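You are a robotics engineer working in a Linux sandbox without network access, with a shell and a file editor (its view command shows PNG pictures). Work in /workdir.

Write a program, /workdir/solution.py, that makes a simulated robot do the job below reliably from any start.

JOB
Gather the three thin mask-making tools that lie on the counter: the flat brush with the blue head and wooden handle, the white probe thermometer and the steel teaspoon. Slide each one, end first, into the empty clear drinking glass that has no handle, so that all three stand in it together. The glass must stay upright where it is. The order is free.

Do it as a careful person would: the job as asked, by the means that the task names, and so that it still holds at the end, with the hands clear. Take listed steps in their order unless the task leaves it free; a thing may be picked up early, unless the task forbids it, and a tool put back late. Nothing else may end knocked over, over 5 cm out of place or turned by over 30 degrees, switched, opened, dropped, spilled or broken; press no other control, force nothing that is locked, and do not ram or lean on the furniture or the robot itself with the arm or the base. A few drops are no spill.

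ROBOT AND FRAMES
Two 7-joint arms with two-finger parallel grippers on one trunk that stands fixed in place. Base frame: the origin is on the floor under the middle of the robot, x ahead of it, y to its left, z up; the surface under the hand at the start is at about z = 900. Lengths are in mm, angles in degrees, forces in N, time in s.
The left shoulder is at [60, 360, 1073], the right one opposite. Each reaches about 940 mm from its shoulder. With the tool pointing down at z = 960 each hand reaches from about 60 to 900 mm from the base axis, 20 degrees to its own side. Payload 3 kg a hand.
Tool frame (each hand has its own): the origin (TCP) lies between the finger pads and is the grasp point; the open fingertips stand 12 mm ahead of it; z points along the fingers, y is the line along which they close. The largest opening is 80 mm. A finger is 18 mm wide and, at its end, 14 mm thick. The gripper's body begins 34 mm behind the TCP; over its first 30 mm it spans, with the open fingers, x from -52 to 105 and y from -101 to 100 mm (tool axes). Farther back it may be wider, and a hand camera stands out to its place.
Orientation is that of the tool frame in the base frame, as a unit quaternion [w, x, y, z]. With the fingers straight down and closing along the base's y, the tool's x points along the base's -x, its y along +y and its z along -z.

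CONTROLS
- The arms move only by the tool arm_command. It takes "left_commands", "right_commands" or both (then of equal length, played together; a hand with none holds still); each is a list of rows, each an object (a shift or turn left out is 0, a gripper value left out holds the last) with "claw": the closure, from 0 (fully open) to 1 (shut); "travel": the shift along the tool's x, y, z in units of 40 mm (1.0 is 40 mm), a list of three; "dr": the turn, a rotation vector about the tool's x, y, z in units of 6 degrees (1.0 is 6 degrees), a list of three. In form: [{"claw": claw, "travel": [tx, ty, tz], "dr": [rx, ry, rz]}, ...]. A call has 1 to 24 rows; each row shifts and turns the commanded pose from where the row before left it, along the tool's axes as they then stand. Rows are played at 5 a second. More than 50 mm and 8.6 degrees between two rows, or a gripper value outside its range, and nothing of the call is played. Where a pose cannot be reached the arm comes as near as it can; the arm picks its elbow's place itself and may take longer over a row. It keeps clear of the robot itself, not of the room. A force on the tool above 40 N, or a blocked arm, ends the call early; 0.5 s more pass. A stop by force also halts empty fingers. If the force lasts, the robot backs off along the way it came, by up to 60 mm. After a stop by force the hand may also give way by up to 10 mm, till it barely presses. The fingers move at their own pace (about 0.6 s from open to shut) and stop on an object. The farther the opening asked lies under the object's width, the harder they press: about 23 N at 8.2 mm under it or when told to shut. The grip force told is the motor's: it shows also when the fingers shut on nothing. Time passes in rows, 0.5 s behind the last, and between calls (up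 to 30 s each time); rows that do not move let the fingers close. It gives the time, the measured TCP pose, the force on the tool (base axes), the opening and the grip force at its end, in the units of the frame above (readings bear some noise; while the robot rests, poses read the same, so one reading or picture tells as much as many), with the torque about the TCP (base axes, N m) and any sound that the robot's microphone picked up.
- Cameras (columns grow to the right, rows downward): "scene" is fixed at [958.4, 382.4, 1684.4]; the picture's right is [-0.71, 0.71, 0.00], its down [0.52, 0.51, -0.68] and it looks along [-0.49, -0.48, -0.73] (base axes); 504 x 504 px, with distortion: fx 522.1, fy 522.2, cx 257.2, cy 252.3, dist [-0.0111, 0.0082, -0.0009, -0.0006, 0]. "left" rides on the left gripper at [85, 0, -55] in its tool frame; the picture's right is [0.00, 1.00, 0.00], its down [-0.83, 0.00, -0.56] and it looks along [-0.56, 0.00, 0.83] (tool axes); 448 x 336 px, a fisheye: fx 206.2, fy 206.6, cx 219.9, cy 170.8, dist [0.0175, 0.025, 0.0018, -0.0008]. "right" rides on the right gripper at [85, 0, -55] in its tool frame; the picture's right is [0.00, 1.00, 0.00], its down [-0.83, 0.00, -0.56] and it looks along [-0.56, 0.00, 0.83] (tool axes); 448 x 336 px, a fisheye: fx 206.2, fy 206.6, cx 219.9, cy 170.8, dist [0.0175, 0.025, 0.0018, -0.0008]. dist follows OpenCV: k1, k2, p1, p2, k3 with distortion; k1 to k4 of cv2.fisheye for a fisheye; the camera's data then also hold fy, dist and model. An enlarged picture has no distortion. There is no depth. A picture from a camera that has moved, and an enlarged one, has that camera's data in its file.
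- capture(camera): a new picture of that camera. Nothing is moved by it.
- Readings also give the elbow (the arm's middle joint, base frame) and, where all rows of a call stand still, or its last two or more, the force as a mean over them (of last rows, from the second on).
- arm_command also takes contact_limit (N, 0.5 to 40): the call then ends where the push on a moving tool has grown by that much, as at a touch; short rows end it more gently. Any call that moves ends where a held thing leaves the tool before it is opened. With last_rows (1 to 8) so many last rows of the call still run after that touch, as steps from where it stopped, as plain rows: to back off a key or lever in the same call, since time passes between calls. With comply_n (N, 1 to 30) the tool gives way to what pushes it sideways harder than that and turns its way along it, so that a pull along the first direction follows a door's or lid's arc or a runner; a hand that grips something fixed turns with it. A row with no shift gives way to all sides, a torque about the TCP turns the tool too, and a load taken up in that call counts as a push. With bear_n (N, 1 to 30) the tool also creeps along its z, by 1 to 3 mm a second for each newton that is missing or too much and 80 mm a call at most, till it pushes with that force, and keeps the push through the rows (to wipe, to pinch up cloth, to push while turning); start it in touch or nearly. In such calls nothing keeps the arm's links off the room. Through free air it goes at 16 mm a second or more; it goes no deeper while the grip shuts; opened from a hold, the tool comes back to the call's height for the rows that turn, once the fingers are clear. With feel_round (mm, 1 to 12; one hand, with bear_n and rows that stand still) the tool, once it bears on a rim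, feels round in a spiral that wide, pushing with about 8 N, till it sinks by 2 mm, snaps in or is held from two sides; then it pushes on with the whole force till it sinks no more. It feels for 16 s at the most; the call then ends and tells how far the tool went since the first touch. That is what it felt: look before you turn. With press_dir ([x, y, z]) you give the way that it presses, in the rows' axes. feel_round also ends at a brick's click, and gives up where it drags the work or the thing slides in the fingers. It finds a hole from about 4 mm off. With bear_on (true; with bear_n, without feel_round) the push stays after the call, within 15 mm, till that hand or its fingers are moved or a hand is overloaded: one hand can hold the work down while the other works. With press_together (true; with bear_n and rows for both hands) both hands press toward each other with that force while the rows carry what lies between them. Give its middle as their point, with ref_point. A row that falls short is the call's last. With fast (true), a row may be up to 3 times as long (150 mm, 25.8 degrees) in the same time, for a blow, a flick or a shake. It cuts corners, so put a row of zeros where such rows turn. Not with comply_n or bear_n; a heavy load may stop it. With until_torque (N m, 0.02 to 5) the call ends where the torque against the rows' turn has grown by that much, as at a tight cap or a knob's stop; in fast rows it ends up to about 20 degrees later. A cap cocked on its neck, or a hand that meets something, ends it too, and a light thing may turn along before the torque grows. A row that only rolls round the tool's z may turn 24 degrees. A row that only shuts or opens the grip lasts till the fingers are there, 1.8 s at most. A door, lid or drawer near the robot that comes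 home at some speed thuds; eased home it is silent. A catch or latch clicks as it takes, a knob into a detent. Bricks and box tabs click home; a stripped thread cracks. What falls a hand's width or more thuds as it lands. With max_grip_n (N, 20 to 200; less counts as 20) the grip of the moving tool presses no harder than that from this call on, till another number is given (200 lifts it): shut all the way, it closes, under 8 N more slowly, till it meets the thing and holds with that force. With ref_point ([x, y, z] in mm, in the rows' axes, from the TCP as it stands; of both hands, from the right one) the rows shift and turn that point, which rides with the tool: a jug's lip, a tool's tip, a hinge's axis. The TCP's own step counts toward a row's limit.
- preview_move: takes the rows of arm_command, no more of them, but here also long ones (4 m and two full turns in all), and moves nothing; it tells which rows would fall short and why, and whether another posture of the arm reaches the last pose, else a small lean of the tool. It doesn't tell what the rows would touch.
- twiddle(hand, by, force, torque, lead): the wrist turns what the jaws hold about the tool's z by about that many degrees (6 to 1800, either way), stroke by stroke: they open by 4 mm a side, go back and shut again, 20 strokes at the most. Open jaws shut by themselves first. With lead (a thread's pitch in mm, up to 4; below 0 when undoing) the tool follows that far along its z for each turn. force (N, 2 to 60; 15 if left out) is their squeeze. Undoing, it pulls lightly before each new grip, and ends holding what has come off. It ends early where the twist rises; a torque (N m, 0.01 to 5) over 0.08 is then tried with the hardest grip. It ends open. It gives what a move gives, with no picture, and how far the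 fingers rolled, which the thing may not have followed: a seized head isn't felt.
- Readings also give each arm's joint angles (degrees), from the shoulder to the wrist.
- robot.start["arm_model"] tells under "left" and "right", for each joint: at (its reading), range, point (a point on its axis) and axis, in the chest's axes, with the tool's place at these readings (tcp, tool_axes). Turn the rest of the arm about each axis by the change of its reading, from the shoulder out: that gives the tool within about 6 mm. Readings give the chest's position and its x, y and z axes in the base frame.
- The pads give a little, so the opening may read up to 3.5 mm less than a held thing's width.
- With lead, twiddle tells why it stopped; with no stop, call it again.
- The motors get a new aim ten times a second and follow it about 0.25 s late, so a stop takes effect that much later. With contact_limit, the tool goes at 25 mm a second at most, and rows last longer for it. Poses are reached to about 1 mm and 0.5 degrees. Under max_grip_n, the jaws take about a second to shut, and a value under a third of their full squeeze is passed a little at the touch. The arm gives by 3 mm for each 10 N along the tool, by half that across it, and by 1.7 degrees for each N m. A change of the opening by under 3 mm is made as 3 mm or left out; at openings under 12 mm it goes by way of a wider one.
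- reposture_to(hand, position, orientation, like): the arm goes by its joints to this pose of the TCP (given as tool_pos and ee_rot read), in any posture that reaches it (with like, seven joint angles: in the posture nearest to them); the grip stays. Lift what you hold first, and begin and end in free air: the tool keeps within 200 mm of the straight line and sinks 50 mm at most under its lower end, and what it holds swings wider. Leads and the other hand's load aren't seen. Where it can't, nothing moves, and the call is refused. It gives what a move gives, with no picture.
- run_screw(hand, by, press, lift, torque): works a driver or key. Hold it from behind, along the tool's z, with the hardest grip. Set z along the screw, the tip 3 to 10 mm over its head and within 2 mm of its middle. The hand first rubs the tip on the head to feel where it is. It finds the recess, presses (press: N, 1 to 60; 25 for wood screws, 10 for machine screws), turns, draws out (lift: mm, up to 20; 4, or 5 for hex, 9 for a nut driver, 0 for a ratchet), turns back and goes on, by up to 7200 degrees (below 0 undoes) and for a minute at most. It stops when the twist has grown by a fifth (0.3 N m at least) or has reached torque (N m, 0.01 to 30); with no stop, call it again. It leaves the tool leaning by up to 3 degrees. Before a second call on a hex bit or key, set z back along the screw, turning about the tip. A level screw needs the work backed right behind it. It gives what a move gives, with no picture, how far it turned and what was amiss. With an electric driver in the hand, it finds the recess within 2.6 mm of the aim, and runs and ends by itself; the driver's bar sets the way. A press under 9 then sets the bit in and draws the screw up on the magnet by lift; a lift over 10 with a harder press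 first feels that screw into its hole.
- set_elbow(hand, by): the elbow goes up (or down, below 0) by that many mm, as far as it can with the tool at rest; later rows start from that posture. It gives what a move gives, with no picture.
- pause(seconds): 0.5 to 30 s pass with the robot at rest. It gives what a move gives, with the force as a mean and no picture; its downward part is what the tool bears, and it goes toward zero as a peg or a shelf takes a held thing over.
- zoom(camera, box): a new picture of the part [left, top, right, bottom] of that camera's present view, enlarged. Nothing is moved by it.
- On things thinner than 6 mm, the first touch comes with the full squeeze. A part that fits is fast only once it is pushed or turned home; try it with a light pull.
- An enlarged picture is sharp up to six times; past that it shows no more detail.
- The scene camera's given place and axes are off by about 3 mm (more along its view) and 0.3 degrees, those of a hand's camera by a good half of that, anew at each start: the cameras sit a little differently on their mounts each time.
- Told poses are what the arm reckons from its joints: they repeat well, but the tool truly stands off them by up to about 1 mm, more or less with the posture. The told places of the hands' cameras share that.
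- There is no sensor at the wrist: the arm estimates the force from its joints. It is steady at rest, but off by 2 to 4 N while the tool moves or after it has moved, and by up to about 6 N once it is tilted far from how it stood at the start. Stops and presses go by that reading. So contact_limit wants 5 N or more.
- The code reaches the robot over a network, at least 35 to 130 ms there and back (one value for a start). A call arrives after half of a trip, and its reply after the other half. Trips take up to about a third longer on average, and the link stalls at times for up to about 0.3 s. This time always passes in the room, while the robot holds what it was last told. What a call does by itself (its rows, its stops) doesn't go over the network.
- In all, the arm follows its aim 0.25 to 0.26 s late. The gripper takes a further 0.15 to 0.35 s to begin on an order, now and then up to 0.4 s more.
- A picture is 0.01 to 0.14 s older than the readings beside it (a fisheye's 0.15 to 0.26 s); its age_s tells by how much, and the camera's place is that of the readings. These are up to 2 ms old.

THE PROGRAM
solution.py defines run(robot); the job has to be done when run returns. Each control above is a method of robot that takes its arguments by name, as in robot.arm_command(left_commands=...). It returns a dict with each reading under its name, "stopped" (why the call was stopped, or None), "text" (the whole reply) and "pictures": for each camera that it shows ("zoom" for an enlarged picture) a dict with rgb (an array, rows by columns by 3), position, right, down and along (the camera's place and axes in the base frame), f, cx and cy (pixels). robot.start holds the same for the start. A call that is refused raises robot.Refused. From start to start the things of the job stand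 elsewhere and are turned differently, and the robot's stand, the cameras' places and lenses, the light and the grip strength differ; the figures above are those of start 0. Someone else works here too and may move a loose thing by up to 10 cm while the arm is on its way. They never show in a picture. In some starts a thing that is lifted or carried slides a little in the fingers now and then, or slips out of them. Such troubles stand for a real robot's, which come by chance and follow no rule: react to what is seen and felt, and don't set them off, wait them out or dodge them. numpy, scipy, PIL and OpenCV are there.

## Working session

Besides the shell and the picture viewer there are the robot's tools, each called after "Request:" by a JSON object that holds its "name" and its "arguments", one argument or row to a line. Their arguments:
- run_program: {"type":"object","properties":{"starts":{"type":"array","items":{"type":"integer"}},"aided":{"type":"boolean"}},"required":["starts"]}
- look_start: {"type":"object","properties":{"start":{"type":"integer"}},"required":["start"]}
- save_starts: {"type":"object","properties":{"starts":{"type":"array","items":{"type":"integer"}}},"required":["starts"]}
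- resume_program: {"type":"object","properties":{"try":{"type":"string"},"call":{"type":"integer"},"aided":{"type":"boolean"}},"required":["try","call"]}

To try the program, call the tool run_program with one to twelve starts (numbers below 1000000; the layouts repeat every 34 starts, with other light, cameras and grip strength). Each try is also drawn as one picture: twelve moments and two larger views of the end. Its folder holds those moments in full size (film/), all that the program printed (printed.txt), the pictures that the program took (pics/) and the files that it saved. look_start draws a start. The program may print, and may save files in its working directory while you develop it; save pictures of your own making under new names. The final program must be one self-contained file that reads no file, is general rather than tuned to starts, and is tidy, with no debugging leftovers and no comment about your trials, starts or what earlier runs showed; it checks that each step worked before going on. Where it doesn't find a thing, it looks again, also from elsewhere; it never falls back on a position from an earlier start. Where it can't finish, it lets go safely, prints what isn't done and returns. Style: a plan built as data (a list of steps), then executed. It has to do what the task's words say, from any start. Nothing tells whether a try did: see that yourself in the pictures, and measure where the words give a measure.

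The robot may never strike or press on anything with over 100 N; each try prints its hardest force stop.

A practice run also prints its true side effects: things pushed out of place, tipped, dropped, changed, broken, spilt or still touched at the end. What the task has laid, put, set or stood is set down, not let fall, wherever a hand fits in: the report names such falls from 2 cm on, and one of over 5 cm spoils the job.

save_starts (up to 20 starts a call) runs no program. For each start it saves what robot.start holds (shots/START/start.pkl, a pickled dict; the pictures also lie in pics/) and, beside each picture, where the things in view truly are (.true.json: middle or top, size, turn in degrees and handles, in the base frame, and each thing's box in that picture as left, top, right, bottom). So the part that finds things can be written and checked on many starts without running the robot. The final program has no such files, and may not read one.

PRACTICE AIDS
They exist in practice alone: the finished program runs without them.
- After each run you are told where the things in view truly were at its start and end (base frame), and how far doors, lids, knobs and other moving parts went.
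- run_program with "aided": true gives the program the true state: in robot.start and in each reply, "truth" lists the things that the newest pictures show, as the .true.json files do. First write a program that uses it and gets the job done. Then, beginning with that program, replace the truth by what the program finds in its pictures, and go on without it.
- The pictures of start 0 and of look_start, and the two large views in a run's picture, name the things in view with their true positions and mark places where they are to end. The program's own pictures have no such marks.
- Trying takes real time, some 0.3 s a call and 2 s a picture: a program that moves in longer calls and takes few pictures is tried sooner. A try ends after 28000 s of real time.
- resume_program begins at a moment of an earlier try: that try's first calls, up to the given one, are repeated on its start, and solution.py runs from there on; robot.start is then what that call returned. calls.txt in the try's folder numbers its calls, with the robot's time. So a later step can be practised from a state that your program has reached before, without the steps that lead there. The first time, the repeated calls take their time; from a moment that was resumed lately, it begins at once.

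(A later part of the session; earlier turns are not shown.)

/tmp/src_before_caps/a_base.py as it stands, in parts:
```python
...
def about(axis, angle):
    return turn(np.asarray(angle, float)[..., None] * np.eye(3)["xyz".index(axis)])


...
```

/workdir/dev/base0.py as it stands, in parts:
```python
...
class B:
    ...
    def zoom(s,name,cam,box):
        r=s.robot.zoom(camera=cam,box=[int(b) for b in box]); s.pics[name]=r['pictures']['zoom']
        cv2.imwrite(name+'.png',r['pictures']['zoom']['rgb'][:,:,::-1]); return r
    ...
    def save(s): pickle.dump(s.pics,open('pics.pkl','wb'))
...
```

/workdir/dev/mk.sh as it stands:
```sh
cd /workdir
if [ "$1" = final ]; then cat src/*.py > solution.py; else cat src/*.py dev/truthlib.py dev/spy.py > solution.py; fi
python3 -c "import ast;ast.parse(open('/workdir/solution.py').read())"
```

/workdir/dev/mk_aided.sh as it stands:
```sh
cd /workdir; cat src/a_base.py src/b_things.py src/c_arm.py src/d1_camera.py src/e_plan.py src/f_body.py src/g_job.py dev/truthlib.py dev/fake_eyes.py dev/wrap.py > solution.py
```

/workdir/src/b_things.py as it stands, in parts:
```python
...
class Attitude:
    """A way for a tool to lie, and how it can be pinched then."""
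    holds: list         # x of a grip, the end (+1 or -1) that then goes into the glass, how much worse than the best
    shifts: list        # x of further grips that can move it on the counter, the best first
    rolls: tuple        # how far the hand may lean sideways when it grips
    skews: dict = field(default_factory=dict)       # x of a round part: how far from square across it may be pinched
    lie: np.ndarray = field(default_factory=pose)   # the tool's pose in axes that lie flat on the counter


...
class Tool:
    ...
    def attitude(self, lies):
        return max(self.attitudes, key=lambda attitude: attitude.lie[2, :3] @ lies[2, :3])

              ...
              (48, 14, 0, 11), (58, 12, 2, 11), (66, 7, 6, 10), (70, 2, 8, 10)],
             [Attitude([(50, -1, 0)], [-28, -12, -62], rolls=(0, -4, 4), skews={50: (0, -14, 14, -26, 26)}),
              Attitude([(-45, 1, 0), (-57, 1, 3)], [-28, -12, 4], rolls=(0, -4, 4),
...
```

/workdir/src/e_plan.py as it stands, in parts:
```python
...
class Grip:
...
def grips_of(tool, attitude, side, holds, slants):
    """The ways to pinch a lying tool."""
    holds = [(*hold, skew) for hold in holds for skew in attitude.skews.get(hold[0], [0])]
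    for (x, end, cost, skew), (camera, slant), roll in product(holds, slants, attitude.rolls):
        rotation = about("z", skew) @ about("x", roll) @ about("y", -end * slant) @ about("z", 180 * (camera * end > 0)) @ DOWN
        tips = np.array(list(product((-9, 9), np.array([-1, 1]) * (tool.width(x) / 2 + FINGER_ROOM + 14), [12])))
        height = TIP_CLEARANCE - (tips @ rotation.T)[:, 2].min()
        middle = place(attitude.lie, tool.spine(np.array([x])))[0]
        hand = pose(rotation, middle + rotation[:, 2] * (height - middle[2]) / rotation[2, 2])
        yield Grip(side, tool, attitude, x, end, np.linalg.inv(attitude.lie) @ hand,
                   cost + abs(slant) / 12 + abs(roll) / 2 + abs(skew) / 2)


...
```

```bash
cd /workdir; cat src/c_arm.py src/f_body.py src/d5_eyes.py
```

```text
# ---------------------------------------------------------------- the arm's model

ELBOW, STRETCHED = 3, 28.0
CAMERA = pose(about("y", -34.4), (85, 0, -55))
FINGER_BOXES = [((-9, 0, -6), (9, 14, 12)), ((-10, 4, -20), (10, 22, -6)), ((-11, 10, -35), (11, 26, -18))]
HAND_BOXES = [((-20, -102, -125), (20, 102, -34)), ((-53, -17, -84), (-27, 17, -45)),
              ((75, -16, -84), (109, 16, -50)), ((20, -12, -98), (80, 12, -68)),
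              ((-46, -90, -150), (46, 90, -108)), ((-48, -48, -265), (48, 48, -108))]
HAND_BALLS = np.array([(0, -55, -65, 70), (0, 55, -65, 70), (0, -40, -10, 35), (0, 40, -10, 35), (80, 0, -70, 40),
                       (0, 0, -140, 80), (0, 0, -220, 70)], float)
HAND_CORNERS = np.array([corner for box in HAND_BOXES for corner in product(*zip(*box))], float)


def hand_gap(hands, opening, obstacles):
    """Least distance from the hand, at each of these poses, to obstacle balls."""
    flat = hands.reshape(-1, 4, 4).astype(np.float32)
    gaps = np.full(len(flat), 99.0, np.float32)
    middles = flat[:, :3, 3] - 100 * flat[:, :3, 2]
    side = np.array([0, opening / 2, 0])
    boxes = np.array([np.array(box) + side for box in FINGER_BOXES] + HAND_BOXES, np.float32)
    for lo in range(0, len(flat), 512):
        part = slice(lo, lo + 512)
        near = length(obstacles[:, :3].astype(np.float32) - middles[part, None]) < 225 + obstacles[:, 3]
        which, ball = np.nonzero(near)
        which += lo
        local = np.einsum("ni,nij->nj", obstacles[ball, :3].astype(np.float32) - flat[which, :3, 3], flat[which, :3, :3])
        local[:, 1] = np.abs(local[:, 1])
        least = np.full(len(local), 999, np.float32)
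        for low, high in boxes:
            least = np.minimum(least, length(np.maximum(np.maximum(low - local, local - high), 0)))
        np.minimum.at(gaps, which, least - obstacles[ball, 3].astype(np.float32))
    return gaps.reshape(hands.shape[:-2])


def hand_height(hands):
    """How far the hand's body is above the counter."""
    return (hands[..., 2, :3] @ HAND_CORNERS.T).min(-1) + hands[..., 2, 3] - TOP


def ball_gap(these, those):
    """Least distance between each set of balls in these and the balls in those."""
    flat = these.reshape((-1,) + these.shape[-2:]).astype(np.float32)
    gaps = np.full(len(flat), 99.0)
    if len(flat) == 0:
        return gaps.reshape(these.shape[:-2])
    reach = those[:, 3:] + flat[..., 3].max() + 60
    near = (those[:, :3] > flat[..., :3].min((0, 1)) - reach) & (those[:, :3] < flat[..., :3].max((0, 1)) + reach)
    those = those[near.all(1)]
    for radius in np.unique(np.ceil(those[:, 3])):
        tree = cKDTree(those[np.ceil(those[:, 3]) == radius, :3])
        apart = tree.query(flat[..., :3], distance_upper_bound=radius + flat[..., 3].max() + 60)[0]
        gaps = np.minimum(gaps, (apart - flat[..., 3]).min(1) - radius)
    return gaps.reshape(these.shape[:-2])


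class ArmModel:
    """The joints of one arm, worked out for many postures at once."""

    def __init__(self, start, side):
        model = start["arm_model"][side]
        chest = pose(np.array(start["chest axes"]).T, start["chest position"])
        self.rest = np.array(model["at"], float)
        self.low, self.high = np.array(model["range"], float).T
        self.low[ELBOW] = STRETCHED
        self.points = place(chest, np.array(model["point"], float))
        self.axes = unit(np.array(model["axis"], float) @ chest[:3, :3].T)
        self.hand = chest @ pose(np.array(model["tool_axes"]).T, model["tcp"])
        self.cross = np.swapaxes(np.cross(self.axes[:, None], np.eye(3)), 1, 2)
        self.shoulder = self.points[0]

    def forward(self, joints):
        """The hand's poses, and the places and axes of the joints."""
        angles = np.radians(joints - self.rest)[..., None, None]
        turns = np.eye(3) + np.sin(angles) * self.cross + (1 - np.cos(angles)) * (self.cross @ self.cross)
        rotation, point = np.eye(3), self.points[0]
        points, axes = np.empty((2,) + joints.shape + (3,))
        for i, following in enumerate([*self.points[1:], self.hand[:3, 3]]):
            rotation = rotation @ turns[..., i, :, :]
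            points[..., i, :], axes[..., i, :] = point, rotation @ self.axes[i]
            point = point + rotation @ (following - self.points[i])
        return pose(rotation @ self.hand[:3, :3], point), points, axes

    def follow(self, joints, ways):
        """Joint angles along each way, and by how much each way is missed at the worst."""
        joints = np.broadcast_to(joints, (len(ways), 7)).copy()
        track, miss = [], np.zeros(len(ways))
        for goal in np.swapaxes(ways, 0, 1):
            for attempt in range(3):
                hand, points, axes = self.forward(joints)
                twist = np.cross(np.swapaxes(hand[:, :3, :3], 1, 2), np.swapaxes(goal[:, :3, :3], 1, 2)).sum(1) / 2
                error = np.concatenate([goal[:, :3, 3] - hand[:, :3, 3], 250 * twist], 1)
                jacobian = np.concatenate([np.cross(axes, hand[:, None, :3, 3] - points), 250 * axes], 2)
                square = np.swapaxes(jacobian, 1, 2) @ jacobian + 100 * np.eye(6)
                change = np.degrees(jacobian @ np.linalg.solve(square, error[..., None]))[..., 0]
                joints = np.clip(joints + np.clip(change, -25, 25), self.low, self.high)
            miss = np.maximum(miss, length(error))
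            track.append(joints)
        return np.stack(track, 1), miss

    def slack(self, joints):
        """How far the joints are from their ends."""
        return np.minimum(joints - self.low, self.high - joints).min(-1)

    def reach(self, ways):
        """Like follow, but setting out for each way from an easy posture that faces it."""
        ends = ways[:, -1]
        facing = heading(ends[:, :3, 3] - 150 * ends[:, :3, 2] - self.shoulder)
        joints = np.tile([0.0, 10, 0, 100, 0, 70, (self.low[6] + self.high[6]) / 2], (len(ways), 1))
        joints[:, 0] = facing * np.sign(self.axes[0, 2])
        lead_in = between(self.forward(joints)[0], ways[:, 0], np.arange(1, 9) / 8)
        return self.follow(self.follow(joints, lead_in)[0][:, -1], ways)

    def links(self, joints):
        """Balls that cover the arm from the elbow to the wrist."""
        points = self.forward(joints)[1]
        shares = np.linspace(0, 1, 6)[:, None]
        centres = points[..., [ELBOW], :] * (1 - shares) + points[..., [ELBOW + 1], :] * shares
        return balls(centres, np.array([90.0, 75, 70, 75, 80, 90]))

    def cover(self, joints):
        """Balls that cover the arm and its hand."""
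        hand = self.forward(joints)[0]
        return np.concatenate([self.links(joints), balls(place(hand, HAND_BALLS[:, :3]), HAND_BALLS[:, 3])])


# ---------------------------------------------------------------- the robot's controls

class Body:
    """The robot's controls, in poses."""

    def __init__(self, robot):
        self.robot = robot
        self.reading = dict(robot.start)

    def call(self, control, **arguments):
        try:
            reply = getattr(self.robot, control)(**arguments)
        except self.robot.Refused as refusal:
            raise Trouble(f"{control} was refused: {refusal}") from refusal
        self.reading.update(reply)
        return reply

    def hand(self, side):
        w, x, y, z = self.reading[f"{side}_ee_rot"]
        return pose(Rotation.from_quat([x, y, z, w]).as_matrix(), self.reading[f"{side}_tool_pos"])

    def joints(self, side):
        return np.array(self.reading[f"{side}_joint angles"], float)

    def opening(self, side):
        return self.reading[f"{side}_gripper_width"]

    def shut_on_nothing(self, side):
        return self.opening(side) < 1.2

    def move(self, side, way, step=35.0, angle=7.0, **options):
        """Take the hand through these poses at an even pace; tells why it stopped early, if it did."""
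        way = refined(np.concatenate([self.hand(side)[None], np.reshape(way, (-1, 4, 4))]), step / 8, angle / 8)
        steps = np.linalg.inv(way[:-1]) @ way[1:]
        progress = np.cumsum(np.maximum(length(steps[:, :3, 3]) / step, length(turn_of(steps[:, :3, :3])) / angle))
        count = int(np.ceil(progress[-1] + 0.01))
        marks = np.searchsorted(progress, np.arange(1, count) / count * progress[-1]) + 1
        way = way[[0, *marks, -1]]
        for first in range(0, count, 24):
            part = np.concatenate([self.hand(side)[None], way[first + 1:first + 25]])
            rows = [{"travel": (row[:3, 3] / 40).tolist(), "dr": (turn_of(row[:3, :3]) / 6).tolist()}
                    for row in np.linalg.inv(part[:-1]) @ part[1:]]
            stopped = self.call("arm_command", **{f"{side}_commands": rows}, **options)["stopped"]
            if stopped:
                return stopped
            off = np.linalg.inv(self.hand(side)) @ part[-1]
            if length(off[:3, 3]) > 8 or length(turn_of(off[:3, :3])) > 4:
                return "the arm fell short"
        return None

    def open_to(self, side, width):
        self.call("arm_command", **{f"{side}_commands": [{"claw": float(np.clip(1 - width / 80, 0, 1))}]})

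    def reposture(self, side, goal, joints):
        """Go to a pose in the posture nearest to these joint angles, if the arm finds a way."""
        x, y, z, w = Rotation.from_matrix(goal[:3, :3]).as_quat().tolist()
        with suppress(Trouble):
            self.call("reposture_to", hand=side, position=goal[:3, 3].tolist(), orientation=[w, x, y, z], like=joints.tolist())


# ---------------------------------------------------------------- keeping track of the counter

# The quality that a sighting needs: of a thing that is expected there, of one that is sought, and of one in the glass.
LIKELY, SURE, CERTAIN = 0.18, 0.3, 0.34
PLAINEST_FIRST = (BRUSH, THERMOMETER, SPOON)


class Eyes:
    """Keeps the world up to date from pictures."""

    def __init__(self, cameras, world):
        self.cameras, self.world = cameras, world
        self.errors = {}            # camera: where it stood, and by how much it misplaced the glass from there
        self.ends = {}              # tool's name: the end that led when it was last carried

    def corrected(self, views):
        for view in views:
            stood, error = self.errors.get(view.camera, (view.eye, 0))
            view.picture["position"] = view.eye - error * (length(view.eye - stood) < 30)
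        return views

    def look(self, cameras, centre, radius):
        return self.corrected(self.cameras.views(cameras, [centre], radius))

    def place_glass(self, views, centre, reach):
        """Place the glass by all cameras, trusting the hands' most, and note how far each is off. Tells if it is seen."""
        guess, sightings = find_round(views, GLASS_FIGURE, centre, reach), {}
        for camera in CAMERAS:
            own = [view for view in views if view.camera == camera]
            seen = find_round(own, GLASS_FIGURE, guess[:2, 3], (18, 18))
            if quality(own, GLASS_FIGURE, seen) > SURE:
                sightings[camera] = own[0].eye, seen[:3, 3] + own[0].eye - own[0].picture["position"]
        if len(sightings) < 2:
            return False
        weights = [1 if camera in SIDES else 0.1 for camera in sightings]
        self.world.glass = np.average([seen for _, seen in sightings.values()], 0, weights)
        self.errors.update({camera: (eye, seen - self.world.glass) for camera, (eye, seen) in sightings.items()})
        self.corrected(views)
        return True

    def survey(self):
        """Look over the counter in front of the robot. Tells whether the glass is seen."""
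        world = self.world
        views = self.cameras.views(["scene"], [(740, y, TOP + 30) for y in (-360, 0, 360)], 290)
        for side, sign in SIDES.items():
            views += self.cameras.views([side], [(730, sign * y, TOP + 30) for y in (-70, 200, 470)], 270)
        world.edge = find_edge(views)
        middle, reach = (world.edge + 250, 0), (260, 620)
        guess = find_round(self.corrected(views), GLASS_FIGURE, middle, reach)
        if not self.place_glass(self.look(CAMERAS, guess[:3, 3] + 50 * UP, 120), guess[:2, 3], (18, 18)):
            return False
        world.clutter = find_kitchenware(self.corrected(views), middle, reach)
        bulk = find_clutter(views, world.edge)
        spots = apart(spots_round(middle, reach, 4), apart(bulk[bulk[:, 2] > TOP + 40], world.obstacles(), 22), 20)
        for tool in PLAINEST_FIRST:
            if tool.name not in world.lying and tool.name not in world.standing:
                self.seek(tool, views, spots)
        world.clutter = np.concatenate([world.clutter, apart(bulk, world.obstacles(), 22)])
        return True

    def seek(self, tool, views, spots):
        """Look for a tool on the counter, and check in closer views what seems to be it. Tells whether it is found."""
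        def best_of(views, spots, expected=None):
            found = np.array([find_lying(views, tool, attitude, spots, expected) for attitude in tool.attitudes])
            return found[support(views, FIGURES[tool.name], found, 4).argmax()]

        taken = self.world.obstacles(tool=tool)
        taken = taken[taken[:, 2] - taken[:, 3] < TOP + 20]
        spots = spots[spots[:, 0] > self.world.edge - 5]
        spots = spots[ball_gap(balls(np.insert(spots, 2, TOP + 8, 1)[:, None], 0.0), taken) > 2]
        for _ in range(3):
            guess = best_of(views, spots)
            close = self.look(CAMERAS, guess[:3, 3], tool.half + 35)
            lies = best_of(close, spots_round(mark_of(tool, guess), (20, 20), 4), guess)
            if quality(close, FIGURES[tool.name], lies) > SURE:
                self.world.lying[tool.name] = lies
                return True
            spots = spots[length(spots - mark_of(tool, guess)) > 30]
        return False

    def seek_near(self, tool, centre):
        return self.seek(tool, self.look(CAMERAS, centre, 240), spots_round(centre[:2], (220, 220), 4))

    def look_again(self, tool, side):
        """Where a tool lies, by the camera of the hand above it; all cameras search if it has been moved.

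        That camera looks along the tool, so what it says of that direction counts by half.
        """
        last = self.world.lying[tool.name]
        views = self.cameras.views([side], [last[:3, 3]], 190)
        lies = find_lying(views, tool, tool.attitude(last), spots_round(last[:2, 3], (190, 190), 4), last)
        if within(lies, last, 15, 8) and quality(views, FIGURES[tool.name], lies) > SURE:
            self.world.lying[tool.name] = shifted(lies, lies[:3, 0] * (lies[:3, 0] @ (last - lies)[:3, 3]) / 2)
        elif not self.seek_near(tool, last[:3, 3]):
            raise Trouble(f"the {tool.name} is no longer to be seen where it lay")
        return self.world.lying[tool.name]

    def straddled(self, grip):
        """Whether the tool still lies between the open fingers."""
        last = self.world.lying[grip.tool.name]
        views = self.cameras.views([grip.side], [last[:3, 3]], 190)
        lies = find_between_fingers(views, grip, last)
        along, across, _ = np.abs((lies @ grip.hand - last @ grip.hand)[:3, 3] @ last[:3, :3])
        return along < 12 and across < 6 and quality(views, FIGURES[grip.tool.name], lies) > LIKELY

    def look_at_held(self, grip, hand):
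        """See how the tool sits in the fingers. Tells whether it is seen there."""
        middle = (hand @ np.linalg.inv(grip.hand))[:3, 3]
        views = self.look(["scene", other(grip.side)], middle, 140) + self.cameras.views([grip.side], [middle], 300)
        at = find_held(views, grip, hand)
        self.ends[grip.tool.name] = grip.end
        if quality(views, FIGURES[grip.tool.name], at) < LIKELY:
            return False
        grip.hand = np.linalg.inv(at) @ hand
        return True

    def glass_unmoved(self):
        views = self.look(CAMERAS, self.world.glass + 50 * UP, 120)
        seen = find_round(views, GLASS_FIGURE, self.world.glass[:2], (45, 45))
        return length(seen[:3, 3] - self.world.glass) < 7 and quality(views, GLASS_FIGURE, seen) > LIKELY

    def inspect_glass(self):
        """See where the glass is and what stands in it."""
        world = self.world
        for _ in range(3):
            last = world.glass
            views = self.look(CAMERAS, last + 90 * UP, 150)
            if not self.place_glass(views, last[:2], (110, 110)):
                raise Trouble("the glass is no longer to be seen where it stood")
            if length(world.glass - last) < 25:
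                break
        for tool in PLAINEST_FIRST:
            if tool.name in self.ends and tool.name not in world.lying:
                self.see_standing(views, tool)

    def see_standing(self, views, tool):
        """See how a tool stands in the glass. A faint sighting counts only if it was put there and does not lie nearby."""
        last = self.world.standing.pop(tool.name, None)
        at = find_standing(views, tool, self.world.glass, self.ends[tool.name], last)
        seen = quality(views, FIGURES[tool.name], at)
        if seen > CERTAIN or (last is not None and not self.seek_near(tool, self.world.glass) and seen > LIKELY):
            self.world.standing[tool.name] = at
            for view in views:
                view.blank_out(tool.at(at))
```

```bash
cd /workdir; cat dev/spy.py dev/t27.py dev/t26.py dev/rep.py; cat solution.py; ls runs | tail -30
```

```text
# ======== development harness: logs what the eyes saw, against the truth where there is one
import traceback
np.set_printoptions(precision=0,suppress=True,linewidth=200)
class Spy: T={}; n=0; views=[]; Q=[]; body=None; depth=0; save=True; ghosts=False
def say(*a): print(f"{Spy.body.reading['time_s']:5.0f}",*a)
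_call=Body.call
def call(self,control,**k):
    Spy.body=self; r=_call(self,control,**k)
    for t in r.get('truth') or []: Spy.T[t['name']]=t
    if r.get('stopped') and 'contact_limit' not in k: say('  STOP',r['stopped'],self.opening('left'),self.opening('right'))
    elif 'contact_limit' in k:
        sd='left' if 'left_commands' in k else 'right'; j=Spy.job
        open('touch.txt','a').write(f"{r['time_s']:.0f} {sd} {j.grip and j.grip.tool.name[:5]} z {self.hand(sd)[2,3]:.1f} planned {(j.slide[-1]@j.grip.hand)[2,3] if j.grip and j.slide is not None else 0:.1f} F {r[sd+'_wrist_force']} {r['stopped']}\n")
    return r
Body.call=call
_shoot=Cameras.shoot
def shoot(self,cam,centre,r):
    v=_shoot(self,cam,centre,r)
    if v is not None: Spy.views.append((v,self.robot_shape(),centre))
    return v
Cameras.shoot=shoot
_quality=quality
def quality(views,figure,at,tolerance=4):
    q=_quality(views,figure,at,tolerance); nm=[k[:5] for k,f in FIGURES.items() if f is figure]
    Spy.Q.append((nm[0] if nm else 'G' if figure is GLASS_FIGURE else 'K',q,at)); return q
def cen(P,t): return place(P,np.array([[0,0,t['size'][2]/2]]))[0]
def err(nm,at):
    if nm=='G' and 'tumbler' in Spy.T: return f"({length(at[:2,3]-Spy.T['tumbler']['centre'][:2]):.0f})"
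    for n,t in Spy.T.items():
        if n[:5]==nm: return f"({length(cen(at,t)-t['centre']):.0f})"
    return ''
def spied(name):
    f=getattr(Eyes,name)
    def g(self,*a):
        if Spy.depth==0: Spy.views=[]; Spy.Q=[]
        before=pickle.dumps(vars(self.world)); Spy.depth+=1; out='X'; t0=time.process_time()
        grip=next((x for x in a if isinstance(x,Grip)),None); tool=grip.tool if grip else next((x for x in a if isinstance(x,Tool)),None)
        g0=grip and (grip.side,grip.x,grip.end,grip.hand.copy())
        try: out=f(self,*a); return out
        finally:
            Spy.depth-=1; extra=''
            if name=='look_at_held':
                at=a[1]@np.linalg.inv(grip.hand); old=a[1]@np.linalg.inv(g0[3]); tip=lambda P:place(P,tool.tip(grip.end)[None])[0]
                extra=f"{describe(grip)[:30]} w{Spy.body.opening(grip.side):.0f} tipmoved {length(tip(at)-tip(old)):.0f}"
                if tool.name in Spy.T: extra+=f" tiperr {(tip(at)-tip(true_pose(Spy.T[tool.name],at)))@a[1][:3,:3]}"
            if name in ('inspect_glass','survey') and self.world.glass is not None: extra='glass'+err('G',pose(position=self.world.glass))+f" lying {len(self.world.lying)} standing {len(self.world.standing)}"
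            if name=='survey': extra+=f' edge {self.world.edge:.0f} clutter {len(self.world.clutter)}'
            say(f"{Spy.n:02d} {name}",'' if isinstance(out,np.ndarray) or out is None else out,' '.join(f'{n}{q:.2f}{err(n,at)}' for n,q,at in Spy.Q),extra,f'cpu{time.process_time()-t0:.0f}')
            if Spy.save:
                pickle.dump(dict(kind=name,views=[(v.camera,dict(v.picture,rgb=cv2.imencode('.png',v.picture['rgb'])[1]),sh,c) for v,sh,c in Spy.views],truth=dict(Spy.T),world=pickle.loads(before),after=dict(vars(self.world)),Q=Spy.Q,tool=tool and tool.name,grip=g0,hands={s:Spy.body.hand(s) for s in SIDES},joints={s:Spy.body.joints(s) for s in SIDES}),open(f'log{Spy.n:02d}_{name}.pkl','wb'))
            Spy.n+=1
    setattr(Eyes,name,g)
for _n in ('survey','look_again','straddled','look_at_held','glass_unmoved','inspect_glass'): spied(_n)
_ji=Job.__init__
def ji(self,r): _ji(self,r); Spy.job=self
Job.__init__=ji
_run=run
def run(robot):
    try:
        if any(c not in robot.start['pictures'] for c in CAMERAS):
            for c in CAMERAS: robot.start['pictures'][c]=robot.capture(camera=c)['pictures'][c]
        _run(robot)
        if Spy.ghosts:
            j=Spy.job; w=j.world; keep=dict(w.standing); w.standing={k:v for k,v in keep.items() if k!=SPOON.name}; j.eyes.seek_near=None; del j.eyes.seek_near
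            Spy.Q=[]; j.eyes.seek_near(SPOON,w.glass); say('GHOSTNEAR',' '.join(f'{n}{q:.2f}{at[:2,3]}' for n,q,at in Spy.Q))
            w.lying.clear(); j.eyes.survey()
    except Exception: print(traceback.format_exc())
    print('\n'*3000)
from vis import *
np.set_printoptions(precision=0,suppress=True,linewidth=200)
st=pickle.load(open('/workdir/shots/28/start.pkl','rb'))
for n in ('03','07'):
    d=pickle.load(open(f'../runs/023_start62/log{n}_straddled.pkl','rb')); w=World(**d['after']); w.lying={}; P=Planner(st,w); H=d['hands']['left']; J=d['joints']['left']
    G=GLASS_BALLS+np.append([*d['truth']['tumbler']['centre'][:2],TOP],0); print('glass est',w.glass,'hand',H[:3,3],H[:3,2].round(2)*100)
    back=np.stack([backed(H,x) for x in range(0,71,10)]); print('back',hand_gap(back,45,G))
    j=P.arms['left'].follow(J,back[None])[0][0,-1]; goal=aimed(np.array([450,260,1350.]),np.array([860,260,TOP]))
    way=P.transit('left',j,back[-1],goal,45,w.obstacles('left'))
    print(None if way is None else (hand_gap(way,45,G)[:12],way[:8,:3,3]))
d=pickle.load(open('../runs/023_start62/log49_inspect_glass.pkl','rb')); w=World(**d['after']); P=Planner(st,w)
for side in SIDES: w.idle_arm[other(side)]=P.arms[side].cover(d['joints'][side]); P.joints[side]=d['joints'][side]
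for n,at in w.standing.items(): print(n,place(at,np.array([TOOLS[n].tip(1),TOOLS[n].tip(-1)]))-w.glass)
for end in (-1,1):
    ways,costs=P.slides(SPOON,end); top=place(ways[:,-1],SPOON.tip(-end)[None])[:,0]-w.glass; print(end,len(ways),np.histogram(heading(top),bins=12,range=(-180,180))[0])
# drops right beside the glass: is there a grip?   usage: seed count [patch]
from vis import *
np.set_printoptions(precision=0,suppress=True,linewidth=200)
if len(sys.argv)>3: exec(sys.argv[3])
rng=np.random.default_rng(int(sys.argv[1])); R={}
fs=sorted(glob.glob('/workdir/runs/01[5-9]_start*/log*_inspect_glass.pkl')+glob.glob('/workdir/runs/02[01]_start*/log*_inspect_glass.pkl'))
fs=[f for f in fs if int(f.split('/log')[1][:2])<20]; none=[]
for i in range(int(sys.argv[2])):
    while True:
        f=fs[rng.integers(len(fs))]; d=pickle.load(open(f,'rb')); s=int(f.split('start')[1].split('/')[0])%34; w=World(**d['after'])
        if w.lying: break
    tool=[t for t in TOOLS.values() if t.name in w.lying][0]; P=Planner(pickle.load(open(f'/workdir/shots/{s}/start.pkl','rb')),w)
    for side in SIDES: w.idle_arm[other(side)]=P.arms[side].cover(d['joints'][side]); P.joints[side]=d['joints'][side]
    low=w.obstacles(tool=tool); low=low[low[:,2]-low[:,3]<TOP+20]
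    while True:
        a,r=rng.uniform(0,6.283),rng.uniform(38,110); att=tool.attitudes[rng.integers(len(tool.attitudes))]
        lies=pose(about('z',rng.uniform(0,360)),w.glass+[r*np.cos(a),r*np.sin(a),0])@att.lie
        if r*np.cos(a)<50 and ball_gap(tool.at(lies)[None],low)[0]>0 and lies[0,3]>w.edge+20 and length(tool.at(lies)[:,:2]-w.glass[:2]).min()>37: break
    w.lying[tool.name]=lies; t0=time.process_time(); g=P.shifting_grip(tool,lies)
    R.setdefault(tool.name[:5]+('F' if lies[2,2]<0 else ''),Counter())[g and g.x]+=1
    if g is None: pickle.dump((s,vars(w),P.joints,tool.name),open(f'/workdir/dev/none_{sys.argv[1]}_{i}.pkl','wb'))
for k,v in R.items(): print(k,dict(v))
print(round(time.process_time()),'s')
# compact report of a run: anomalies only
import sys,glob,re
for r in sorted(glob.glob(f'/workdir/runs/{sys.argv[1]}_start*'),key=lambda x:int(x.split('start')[1])):
    L=[l.rstrip() for l in open(r+'/printed.txt') if l.strip()]; s=int(r.split('start')[1]); print('==',s,f'(L{s%34})',len(L),'lines'); done=False
    for l in L:
        qs=re.findall(r'(teasp|flat |probe|G)(-?\d\.\d\d)(?:\((\d+)\))?',l); m=re.search(r'tiperr \[(.*?)\]',l)
        odd=not re.match(r'\s*\d+ \d\d+ ',l) or ' False' in l or ' X ' in l or done
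        odd|=any(float(q)<{'teasp':0.33,'flat ':0.45,'probe':0.35,'G':0.4}[n] or (e and int(e)>9) for n,q,e in qs)
        odd|=bool(m) and max(abs(float(x)) for x in m.group(1).split())>(9 if 'glass_unmoved' in prev else 19)
        prev=l; done|=l.startswith('Done')
        if odd:
            l=re.sub(r' cpu\d+|; the commanded pose.*|edge \d+ clutter \d+','',l)
            if 'STOP' in l: continue
            if 'survey' in l or 'inspect' in l: l=re.sub(r'[GK]0\.[4-9]\d(\(\d\))? ','',l)
            print('  ',l.strip()[:170].replace('all three tools stand in the glass.','').replace('stopped in row','row'))
import numpy as np
from PIL import Image
def run(robot):
    ims=[]
    def snap(label):
        r=robot.zoom(camera="left",box=[130,100,310,280]); ims.append(np.asarray(Image.fromarray(r["pictures"]["zoom"]["rgb"]).resize((360,360))))
        print(label,r["time_s"],r["left_gripper_width"],r["left_tool_pos"],r["left_wrist_force"],[(t["name"][:5],t["centre"],t["yaw"],t["tilt"]) for t in r["truth"] if t["name"] in("teaspoon","tumbler")])
    snap("before")
    r=robot.arm_command(left_commands=[{"claw":1.0}]); print(r["stopped"],r["text"][-150:]); snap("shut")
    robot.pause(seconds=1); snap("paused")
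    r=robot.arm_command(left_commands=[{"claw":1-45/80}]); print(r["stopped"]); snap("open")
    Image.fromarray(np.hstack(ims)).save("strip.png")
016_start45
016_start46
016_start47
016_start48
016_start49
016_start50
017_start49
018_start49
019_start43
019_start44
019_start45
019_start46
019_start51
019_start52
020_start53
020_start54
020_start55
020_start56
020_start57
020_start58
021_start59
021_start60
021_start61
021_start62
021_start63
021_start64
022_start64
023_start62
024_start62
025_start62
```

```bash
cd /workdir; sed -n 168,182p runs/023_start62/calls.txt | cut -c1-200; cat > solution.py <<'E'
import numpy as np
from PIL import Image
def run(robot):
    ims=[]
    def snap(label,m=None):
        r=robot.zoom(camera="left",box=[130,100,310,280]); ims.append(np.asarray(Image.fromarray(r["pictures"]["zoom"]["rgb"]).resize((360,360))))
        m=m or robot.start
        print(label,m.get("time_s"),m.get("left_gripper_width"),m.get("left_tool_pos"),m.get("left_wrist_force"),[(t["name"][:5],t["centre"],t.get("yaw"),t.get("tilt")) for t in r.get("truth",[]) if t["name"] in("teaspoon","tumbler")])
    snap("before")
    r=robot.arm_command(left_commands=[{"claw":1.0}]); print(r["stopped"],r["text"][-150:]); snap("shut",r)
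    r=robot.arm_command(left_commands=[{"claw":1-45/80}]); print(r["stopped"]); snap("open",r)
    r=robot.arm_command(left_commands=[{"travel":[0,0,-0.3]}]*6); print(r["stopped"]); snap("back",r)
    Image.fromarray(np.hstack(ims)).save("strip.png")
E
```

```text
168 342.1 s arm_command
169 343.9 s arm_command
170 346.6 s arm_command
171 347.4 s arm_command
172 347.6 s zoom
173 349.9 s arm_command
174 351.5 s pause
175 353.8 s arm_command
176 355.6 s arm_command
177 359.2 s arm_command
178 360.4 s arm_command
179 363.2 s arm_command
180 363.3 s zoom
181 363.8 s zoom
182 364.3 s zoom
```

Request:
{"name": "resume_program", "arguments": {
  "try": "023_start62",
  "call": 172,
  "aided": true
}}

```text
start 62: the program ran to its end; ended at 353 s after 7 calls; force stops 0; side effects: teaspoon was dropped, not set down; picture: runs/026_start62/film.png
truly, at the start (base frame, mm): flat brush middle [682.0, -149.0, 906.0], turned 2.0 degrees; tumbler middle [714.0, -61.0, 946.0], turned 27.0 degrees; probe thermometer middle [865.0, -145.0, 907.0], turned 86.0 degrees; teaspoon middle [705.0, 219.0, 907.0], turned -149.0 degrees
truly, at the end (base frame, mm): flat brush middle [682.0, -149.0, 906.0], turned 2.0 degrees; tumbler middle [794.0, -57.0, 946.0], turned 24.0 degrees; probe thermometer middle [865.0, -145.0, 907.0], turned 86.0 degrees; teaspoon middle [750.0, -45.0, 907.0], turned 62.0 degrees; blender lid middle [905.0, 200.0, 922.0], turned -90.0 degrees; blender jug middle [1011.0, -217.0, 1011.0], turned -15.0 degrees; oval chopping board middle [1169.0, -52.0, 902.0], turned -90.0 degrees; small glass cup middle [1070.0, 323.0, 925.0], turned -90.0 degrees; glass mixing bowl middle [1176.0, -72.0, 941.0], turned -90.0 degrees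; blender speed dial middle [1207.0, 182.0, 985.0], turned to 0.0 degrees (shut 0.0, open 100.0)
truly, parts that move: blender speed dial turns from 0 (shut) to 100 (open) degrees: 0 at the start, 0 to 0 on the way, 0 at the end
before 347.6 46.0 [773.8, 5.9, 918.2] [1.1, 0.8, 0.0] [('tumbl', [794.0, -57.0, 946.0], 24.0, 0), ('teasp', [741.0, -35.0, 907.0], 47.0, 5)]
None  allow a turn about the tool's z of: [290.0, -50.0]
chest position: [0.1, 0.1, 1073.0]
chest axes: [[1.0, 0.0, 0.0], [0.0, 1.0, 0.0], [0.0, 0.0, 1.0]]
shut 349.4 27.1 [774.1, 6.2, 918.2] [0.7, 0.3, 0.8] [('tumbl', [794.0, -57.0, 946.0], 24.0, 0), ('teasp', [750.0, -45.0, 907.0], 62.0, 5)]
None
open 350.8 45.1 [774.1, 6.2, 918.2] [0.7, 0.2, 0.8] [('tumbl', [794.0, -57.0, 946.0], 24.0, 0), ('teasp', [750.0, -45.0, 907.0], 62.0, 5)]
None
back 352.8 45.1 [780.6, 42.1, 980.4] [1.4, 0.2, 0.2] [('tumbl', [794.0, -57.0, 946.0], 24.0, 0), ('teasp', [750.0, -45.0, 907.0], 62.0, 5)]
```

View /workdir/runs/026_start62/strip.png

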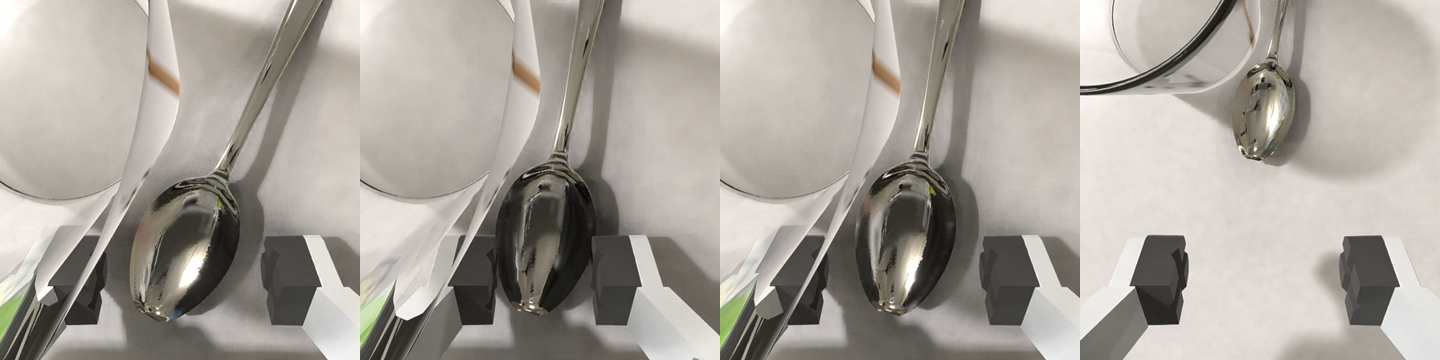

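```bash
cd /workdir; sh dev/mk.sh final; grep -v '^\s*$' runs/023_start62/printed.txt | cut -c1-190 | head -60
```

```text
  210 00 survey True G0.74(3) G0.68(2) G0.71(4) K0.71 K0.53 flat 0.71(3) probe0.46(3) teasp0.43(3) glass(3) lying 3 standing 0 edge 584 clutter 706 cpu35
  253 01 inspect_glass  G0.77(3) G0.66(2) G0.75(6) glass(2) lying 3 standing 0 cpu2
  264 02 look_again  teasp0.50(2)  cpu1
  273 03 straddled True teasp0.48(4)  cpu1
Trouble: the fingers did not shut on the teaspoon
  289 04 survey True G0.70(2) G0.64(3) G0.72(4) K0.70 K0.58 flat 0.70(3) probe0.47(2) teasp0.47(3) glass(3) lying 3 standing 0 edge 584 clutter 658 cpu31
  328 05 inspect_glass  G0.74(2) G0.70(2) G0.74(7) glass(2) lying 3 standing 0 cpu1
  338 06 look_again  teasp0.45(5)  cpu1
  347 07 straddled True teasp0.48(3)  cpu1
Trouble: the fingers did not shut on the teaspoon
  363 08 survey True G0.73(3) G0.61(3) G0.76(4) K0.70 K0.56 flat 0.71(3) probe0.43(5) teasp0.49(3) glass(3) lying 3 standing 0 edge 584 clutter 684 cpu33
  407 09 inspect_glass  G0.73(3) G0.68(1) G0.73(6) glass(2) lying 3 standing 0 cpu2
  432 10 look_again  teasp0.41(5)  cpu1
  441 11 straddled True teasp0.25(3)  cpu0
Trouble: the fingers did not shut on the teaspoon
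  458 12 survey True G0.73(2) G0.62(3) G0.74(4) K0.69 K0.54 flat 0.71(3) probe0.42(5) teasp0.44(3) glass(3) lying 3 standing 0 edge 584 clutter 686 cpu33
  499 13 inspect_glass  G0.73(3) G0.69(2) G0.73(7) glass(3) lying 3 standing 0 cpu2
  530 14 look_again  flat 0.75(1)  cpu1
  538 15 straddled True flat 0.75(2)  cpu1
  542   STOP stopped in row 4 (right hand): the held thing left the tool; the commanded pose is now the measured one 80.0 0.0
Trouble: stopped in row 4 (right hand): the held thing left the tool; the commanded pose is now the measured one
  554 16 survey True G0.73(3) G0.62(2) G0.75(4) K0.70 K0.49 flat 0.71(4) probe0.42(5) teasp0.44(4) glass(2) lying 3 standing 0 edge 584 clutter 699 cpu29
  591 17 inspect_glass  G0.73(3) G0.70(2) G0.73(6) glass(2) lying 3 standing 0 cpu2
  618 18 look_again  flat 0.73(1)  cpu1
  627 19 straddled True flat 0.64(3)  cpu1
  631 20 look_at_held True flat 0.71(2) r x=-50 end=1 cam=-1 slant=-1  w16 tipmoved 3 tiperr [ 1. -1. -2.] cpu3
  644 21 glass_unmoved True G0.60(3)  cpu2
  644 22 look_at_held True flat 0.54(3) r x=-50 end=1 cam=-1 slant=7 r w16 tipmoved 19 tiperr [-2. -0. 11.] cpu3
  674 23 inspect_glass  G0.63(3) G0.66(3) G0.65(2) flat 0.66(4) glass(2) lying 2 standing 1 cpu3
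  686 24 look_again  probe0.50(4)  cpu1
  695 25 straddled True probe0.55(2)  cpu1
  699 26 look_at_held True probe0.47(1) r x=-80 end=1 cam=1 slant=36 r w23 tipmoved 18 tiperr [0. 0. 2.] cpu2
Trouble: no way takes the probe thermometer into the glass as it is held
  706 27 look_at_held True probe0.48(1) r x=-80 end=1 cam=1 slant=38 r w23 tipmoved 2 tiperr [-1.  1.  4.] cpu2
Trouble: no way takes the probe thermometer into the glass as it is held
  715 28 look_at_held True probe0.47(1) r x=-80 end=1 cam=1 slant=38 r w23 tipmoved 1 tiperr [-2.  1.  5.] cpu3
  744 29 look_at_held True probe0.58(1) r x=-80 end=1 cam=1 slant=35 r w23 tipmoved 4 tiperr [-1. -0.  2.] cpu2
  756 30 look_again  probe0.60(3)  cpu1
  767 31 look_again  probe0.42(2)  cpu1
  776 32 straddled True probe0.26(2)  cpu1
  779 33 look_at_held True probe0.48(7) r x=-60 end=1 cam=-1 slant=19  w23 tipmoved 9 tiperr [ 6. -1. -3.] cpu2
  789 34 glass_unmoved True G0.59(1)  cpu2
  789 35 look_at_held True probe0.38(3) r x=-60 end=1 cam=-1 slant=23  w23 tipmoved 16 tiperr [0. 8. 4.] cpu3
  818 36 inspect_glass  G0.61(2) G0.68(2) G0.62(3) flat 0.61(5) probe0.60(3) glass(3) lying 1 standing 2 cpu6
Trouble: no grip suits the teaspoon where it lies
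  835 37 survey True G0.62(2) G0.57(3) G0.69(5) K0.70 K0.50 teasp0.46(4) glass(3) lying 1 standing 2 edge 584 clutter 683 cpu20
  862 38 inspect_glass  G0.62(4) G0.66(2) G0.64(8) flat 0.60(6) probe0.61(4) glass(3) lying 1 standing 2 cpu5
  876 39 look_again  teasp0.46(2)  cpu1
  885 40 straddled True teasp0.37(3)  cpu1
Trouble: the fingers did not shut on the teaspoon
  899 41 survey True G0.61(2) G0.56(3) G0.69(5) K0.70 K0.57 teasp0.47(3) glass(3) lying 1 standing 2 edge 584 clutter 680 cpu24
  931 42 inspect_glass  G0.63(3) G0.64(1) G0.65(7) flat 0.60(5) probe0.61(3) glass(3) lying 1 standing 2 cpu6
  948 43 look_again  teasp0.45(3)  cpu1
  956 44 straddled True teasp0.34(2)  cpu1
  960 45 look_at_held True teasp0.44(3) r x=50 end=1 cam=1 slant=0 rol w27 tipmoved 4 tiperr [-3.  0.  1.] cpu2
  975 46 look_at_held True teasp0.42(2) r x=50 end=1 cam=1 slant=-0 ro w27 tipmoved 4 tiperr [ 1. -1.  2.] cpu2
  988 47 look_again  teasp0.46(2)  cpu1
Trouble: no grip suits the teaspoon where it lies
 1001 48 survey True G0.60(3) G0.57(3) G0.69(4) K0.70 K0.58 teasp0.49(4) glass(3) lying 1 standing 2 edge 584 clutter 664 cpu24
 1032 49 inspect_glass  G0.62(3) G0.65(2) G0.64(7) flat 0.60(5) probe0.60(3) glass(2) lying 1 standing 2 cpu5
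```

```bash
cd /workdir; cat > solution.py <<'E'
def run(robot):
    m=robot.start
    print(m.get("text"))
    r=robot.capture(camera="scene")
    print([(t["name"][:5],t["centre"],t.get("yaw"),t.get("tilt")) for t in r.get("truth",[]) if t["name"] in("teaspoon","tumbler")])
E
ls runs/023_start62 | head -30; ls runs/023_start62/pics | sed -n 60,75p
```

```text
calls.txt
film
film.png
log00_survey.pkl
log01_inspect_glass.pkl
log02_look_again.pkl
log03_straddled.pkl
log04_survey.pkl
log05_inspect_glass.pkl
log06_look_again.pkl
log07_straddled.pkl
log08_survey.pkl
log09_inspect_glass.pkl
log10_look_again.pkl
log11_straddled.pkl
log12_survey.pkl
log13_inspect_glass.pkl
log14_look_again.pkl
log15_straddled.pkl
log16_survey.pkl
log17_inspect_glass.pkl
log18_look_again.pkl
log19_straddled.pkl
log20_look_at_held.pkl
log21_glass_unmoved.pkl
log22_look_at_held.pkl
log23_inspect_glass.pkl
log24_look_again.pkl
log25_straddled.pkl
log26_look_at_held.pkl
166_zoom.png
167_zoom.json
167_zoom.png
168_zoom.json
168_zoom.png
169_zoom.json
169_zoom.png
170_zoom.json
170_zoom.png
171_zoom.json
171_zoom.png
172_zoom.json
172_zoom.png
173_zoom.json
173_zoom.png
174_zoom.json
```

Request:
{"name": "resume_program", "arguments": {
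  "try": "023_start62",
  "call": 173,
  "aided": true
}}

```text
start 62: the program ran to its end; ended at 350 s after 1 calls; force stops 0; side effects: tumbler was pushed out of place; teaspoon is still touched; teaspoon was dropped, not set down; picture: runs/027_start62/film.png
truly, at the start (base frame, mm): flat brush middle [682.0, -149.0, 906.0], turned 2.0 degrees; tumbler middle [714.0, -61.0, 946.0], turned 27.0 degrees; probe thermometer middle [865.0, -145.0, 907.0], turned 86.0 degrees; teaspoon middle [705.0, 219.0, 907.0], turned -149.0 degrees
truly, at the end (base frame, mm): flat brush middle [682.0, -149.0, 906.0], turned 2.0 degrees; tumbler middle [839.0, -78.0, 946.0], turned 24.0 degrees; probe thermometer middle [868.0, -145.0, 907.0], turned 83.0 degrees; teaspoon middle [773.0, -50.0, 927.0], turned 83.0 degrees; blender lid middle [905.0, 200.0, 922.0], turned -90.0 degrees; blender jug middle [1011.0, -217.0, 1011.0], turned -15.0 degrees; oval chopping board middle [1169.0, -52.0, 902.0], turned -90.0 degrees; glass mixing bowl middle [1176.0, -72.0, 941.0], turned -90.0 degrees; small glass cup middle [1070.0, 323.0, 925.0], turned -90.0 degrees
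time_s: 349.9
left_tool_pos: [774.3, 5.9, 922.2]
left_ee_rot: [-0.185, -0.564, 0.784, -0.182]
left_wrist_force: [1.9, -0.1, 5.5]
left_mean force: [0.76, -0.12, 3.6]
left_torque: [0.09, 0.01, -0.05]
left_gripper_width: 3.4
left_gripper_force: 43.1
left_joint angles: [35.3, 58.0, -27.3, 58.3, 56.6, 71.4, 70.9]
left_elbow: [332.0, 214.0, 1177.8]
right_tool_pos: [633.8, -386.5, 1313.2]
right_ee_rot: [0.173, -0.522, 0.828, 0.11]
right_wrist_force: [2.3, -0.3, 1.3]
right_mean force: [2.17, -0.25, 1.29]
right_torque: [-0.06, 0.26, 0.2]
right_gripper_width: 79.6
right_gripper_force: 0.0
right_joint angles: [2.6, -0.1, -13.0, 86.9, 22.9, 87.1, -74.8]
right_elbow: [139.9, -375.1, 1389.1]
left joints allow a turn about the tool's z of: [290.0, -50.0]
chest position: [-0.0, 0.1, 1073.0]
chest axes: [[1.0, 0.0, 0.0001], [0.0, 1.0, 0.0], [-0.0001, 0.0, 1.0]]
[('tumbl', [839.0, -78.0, 946.0], 24.0, 0), ('teasp', [773.0, -50.0, 927.0], 83.0, 61)]
```

```bash
cd /workdir; export OMP_NUM_THREADS=1 OPENBLAS_NUM_THREADS=1; python3 - <<'E'
import re
p='src/b_things.py'; s=open(p).read()
s=s.replace("    skews: dict = field(default_factory=dict)       # x of a round part: how far from square across it may be pinched\n","")
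s=s.replace(", skews={50: (0, -14, 14, -26, 26)})",")")
open(p,'w').write(s)
p='src/e_plan.py'; s=open(p).read()
s=s.replace("""    holds = [(*hold, skew) for hold in holds for skew in attitude.skews.get(hold[0], [0])]
    for (x, end, cost, skew), (camera, slant), roll in product(holds, slants, attitude.rolls):
        rotation = about("z", skew) @ about("x", roll)""","""    for (x, end, cost), (camera, slant), roll in product(holds, slants, attitude.rolls):
        rotation = about("x", roll)""")
s=s.replace("""        yield Grip(side, tool, attitude, x, end, np.linalg.inv(attitude.lie) @ hand,
                   cost + abs(slant) / 12 + abs(roll) / 2 + abs(skew) / 2)""","""        yield Grip(side, tool, attitude, x, end, np.linalg.inv(attitude.lie) @ hand, cost + abs(slant) / 12 + abs(roll) / 2)""")
open(p,'w').write(s)
E
grep -n skew src/*.py dev/spy.py dev/vis.py dev/truthlib.py; sh dev/mk.sh final; cat dev/vis.py | head -40; cd dev; python3 t27.py 2>&1 | tail -5
```

```text
import sys,glob,pickle,time
src=''.join(open('/workdir/src/'+f).read() for f in sorted(__import__('os').listdir('/workdir/src')) if f.endswith('.py'))+open('/workdir/dev/truthlib.py').read()
exec(compile(src,'sol','exec'))
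def load(f,target=None):
    d=pickle.load(open(f,'rb')); vs=[]
    for c,p,sh,*rest in d['views']:
        if p['rgb'].ndim<3: p['rgb']=cv2.imdecode(p['rgb'],1)
        if rest: tg=rest[0]
        else:
            pos,al=np.array(p['position']),np.array(p['along'])
            if d['kind']=='survey': tg=pos+al*(TOP-pos[2])/min(al[2],-0.3)
            elif d['kind']=='glass': tg=d['world']['glass']+60*UP
            elif d['kind']=='hover': tg=d['world']['lying'][d['tool']][:3,3]
            else: tg=(d['hand']@np.linalg.inv(d['grip'][2]))[:3,3]
        vs.append(View(c,p,sh,tg))
    d['V']=vs; d['s']=int(f.split('start')[1].split('/')[0])%34; return d
def tpose(t): return pose(about('z',t['yaw']),[*t['centre'][:2],TOP])
def draw(v,items,size=None,mask=True,label=''):
    im=np.ascontiguousarray(v.picture['rgb'][...,::-1]).copy()
    if mask:
        m=cv2.resize(np.isfinite(v.hidden_beyond).astype(np.uint8),im.shape[1::-1],interpolation=0)
        cs,_=cv2.findContours(m,cv2.RETR_LIST,cv2.CHAIN_APPROX_SIMPLE); cv2.drawContours(im,cs,-1,(255,0,255),1)
    for fig,P,col in items:
        eye=(v.picture['position']-P[:3,3])@P[:3,:3]; px=project(v.picture,place(P,fig.nodes(eye[None])[0]))
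        for a,b in zip(*fig.links):
            if np.abs(px[[a,b]]).max()<2000: cv2.line(im,tuple(int(x*16) for x in px[a]),tuple(int(x*16) for x in px[b]),col,1,cv2.LINE_AA,4)
    if size: im=cv2.resize(im,(size,size),interpolation=cv2.INTER_AREA)
    cv2.putText(im,label,(3,14),0,0.45,(0,0,255),1)
    return im
def sheet(ims,cols,out='/workdir/dev/v.png'):
    ims=list(ims)
    while len(ims)%cols: ims.append(ims[0]*0)
    cv2.imwrite(out,np.vstack([np.hstack(ims[i:i+cols]) for i in range(0,len(ims),cols)]))
def edgeim(v,size):
    e=(v.edge_gaps==0).any(1); im=np.zeros(e.shape[1:]+(3,),np.uint8); im[e[0]]=(0,160,0); im[e[1]]=255
    for c,col in (('wood',(0,60,120)),('blue',(160,0,0)),('red',(0,0,255)),('steel',(70,70,70)),('yellow',(0,110,110))): im=np.maximum(im,(v.amount(c)[...,None]*col).astype(np.uint8))
    return cv2.resize(im,(size,size),interpolation=cv2.INTER_AREA)
 [ 92.  15. 185.]]
probe thermometer [[-28.  12.  10.]
 [ 79.  34. 173.]]
-1 0 [0 0 0 0 0 0 0 0 0 0 0 0]
1 0 [0 0 0 0 0 0 0 0 0 0 0 0]
```

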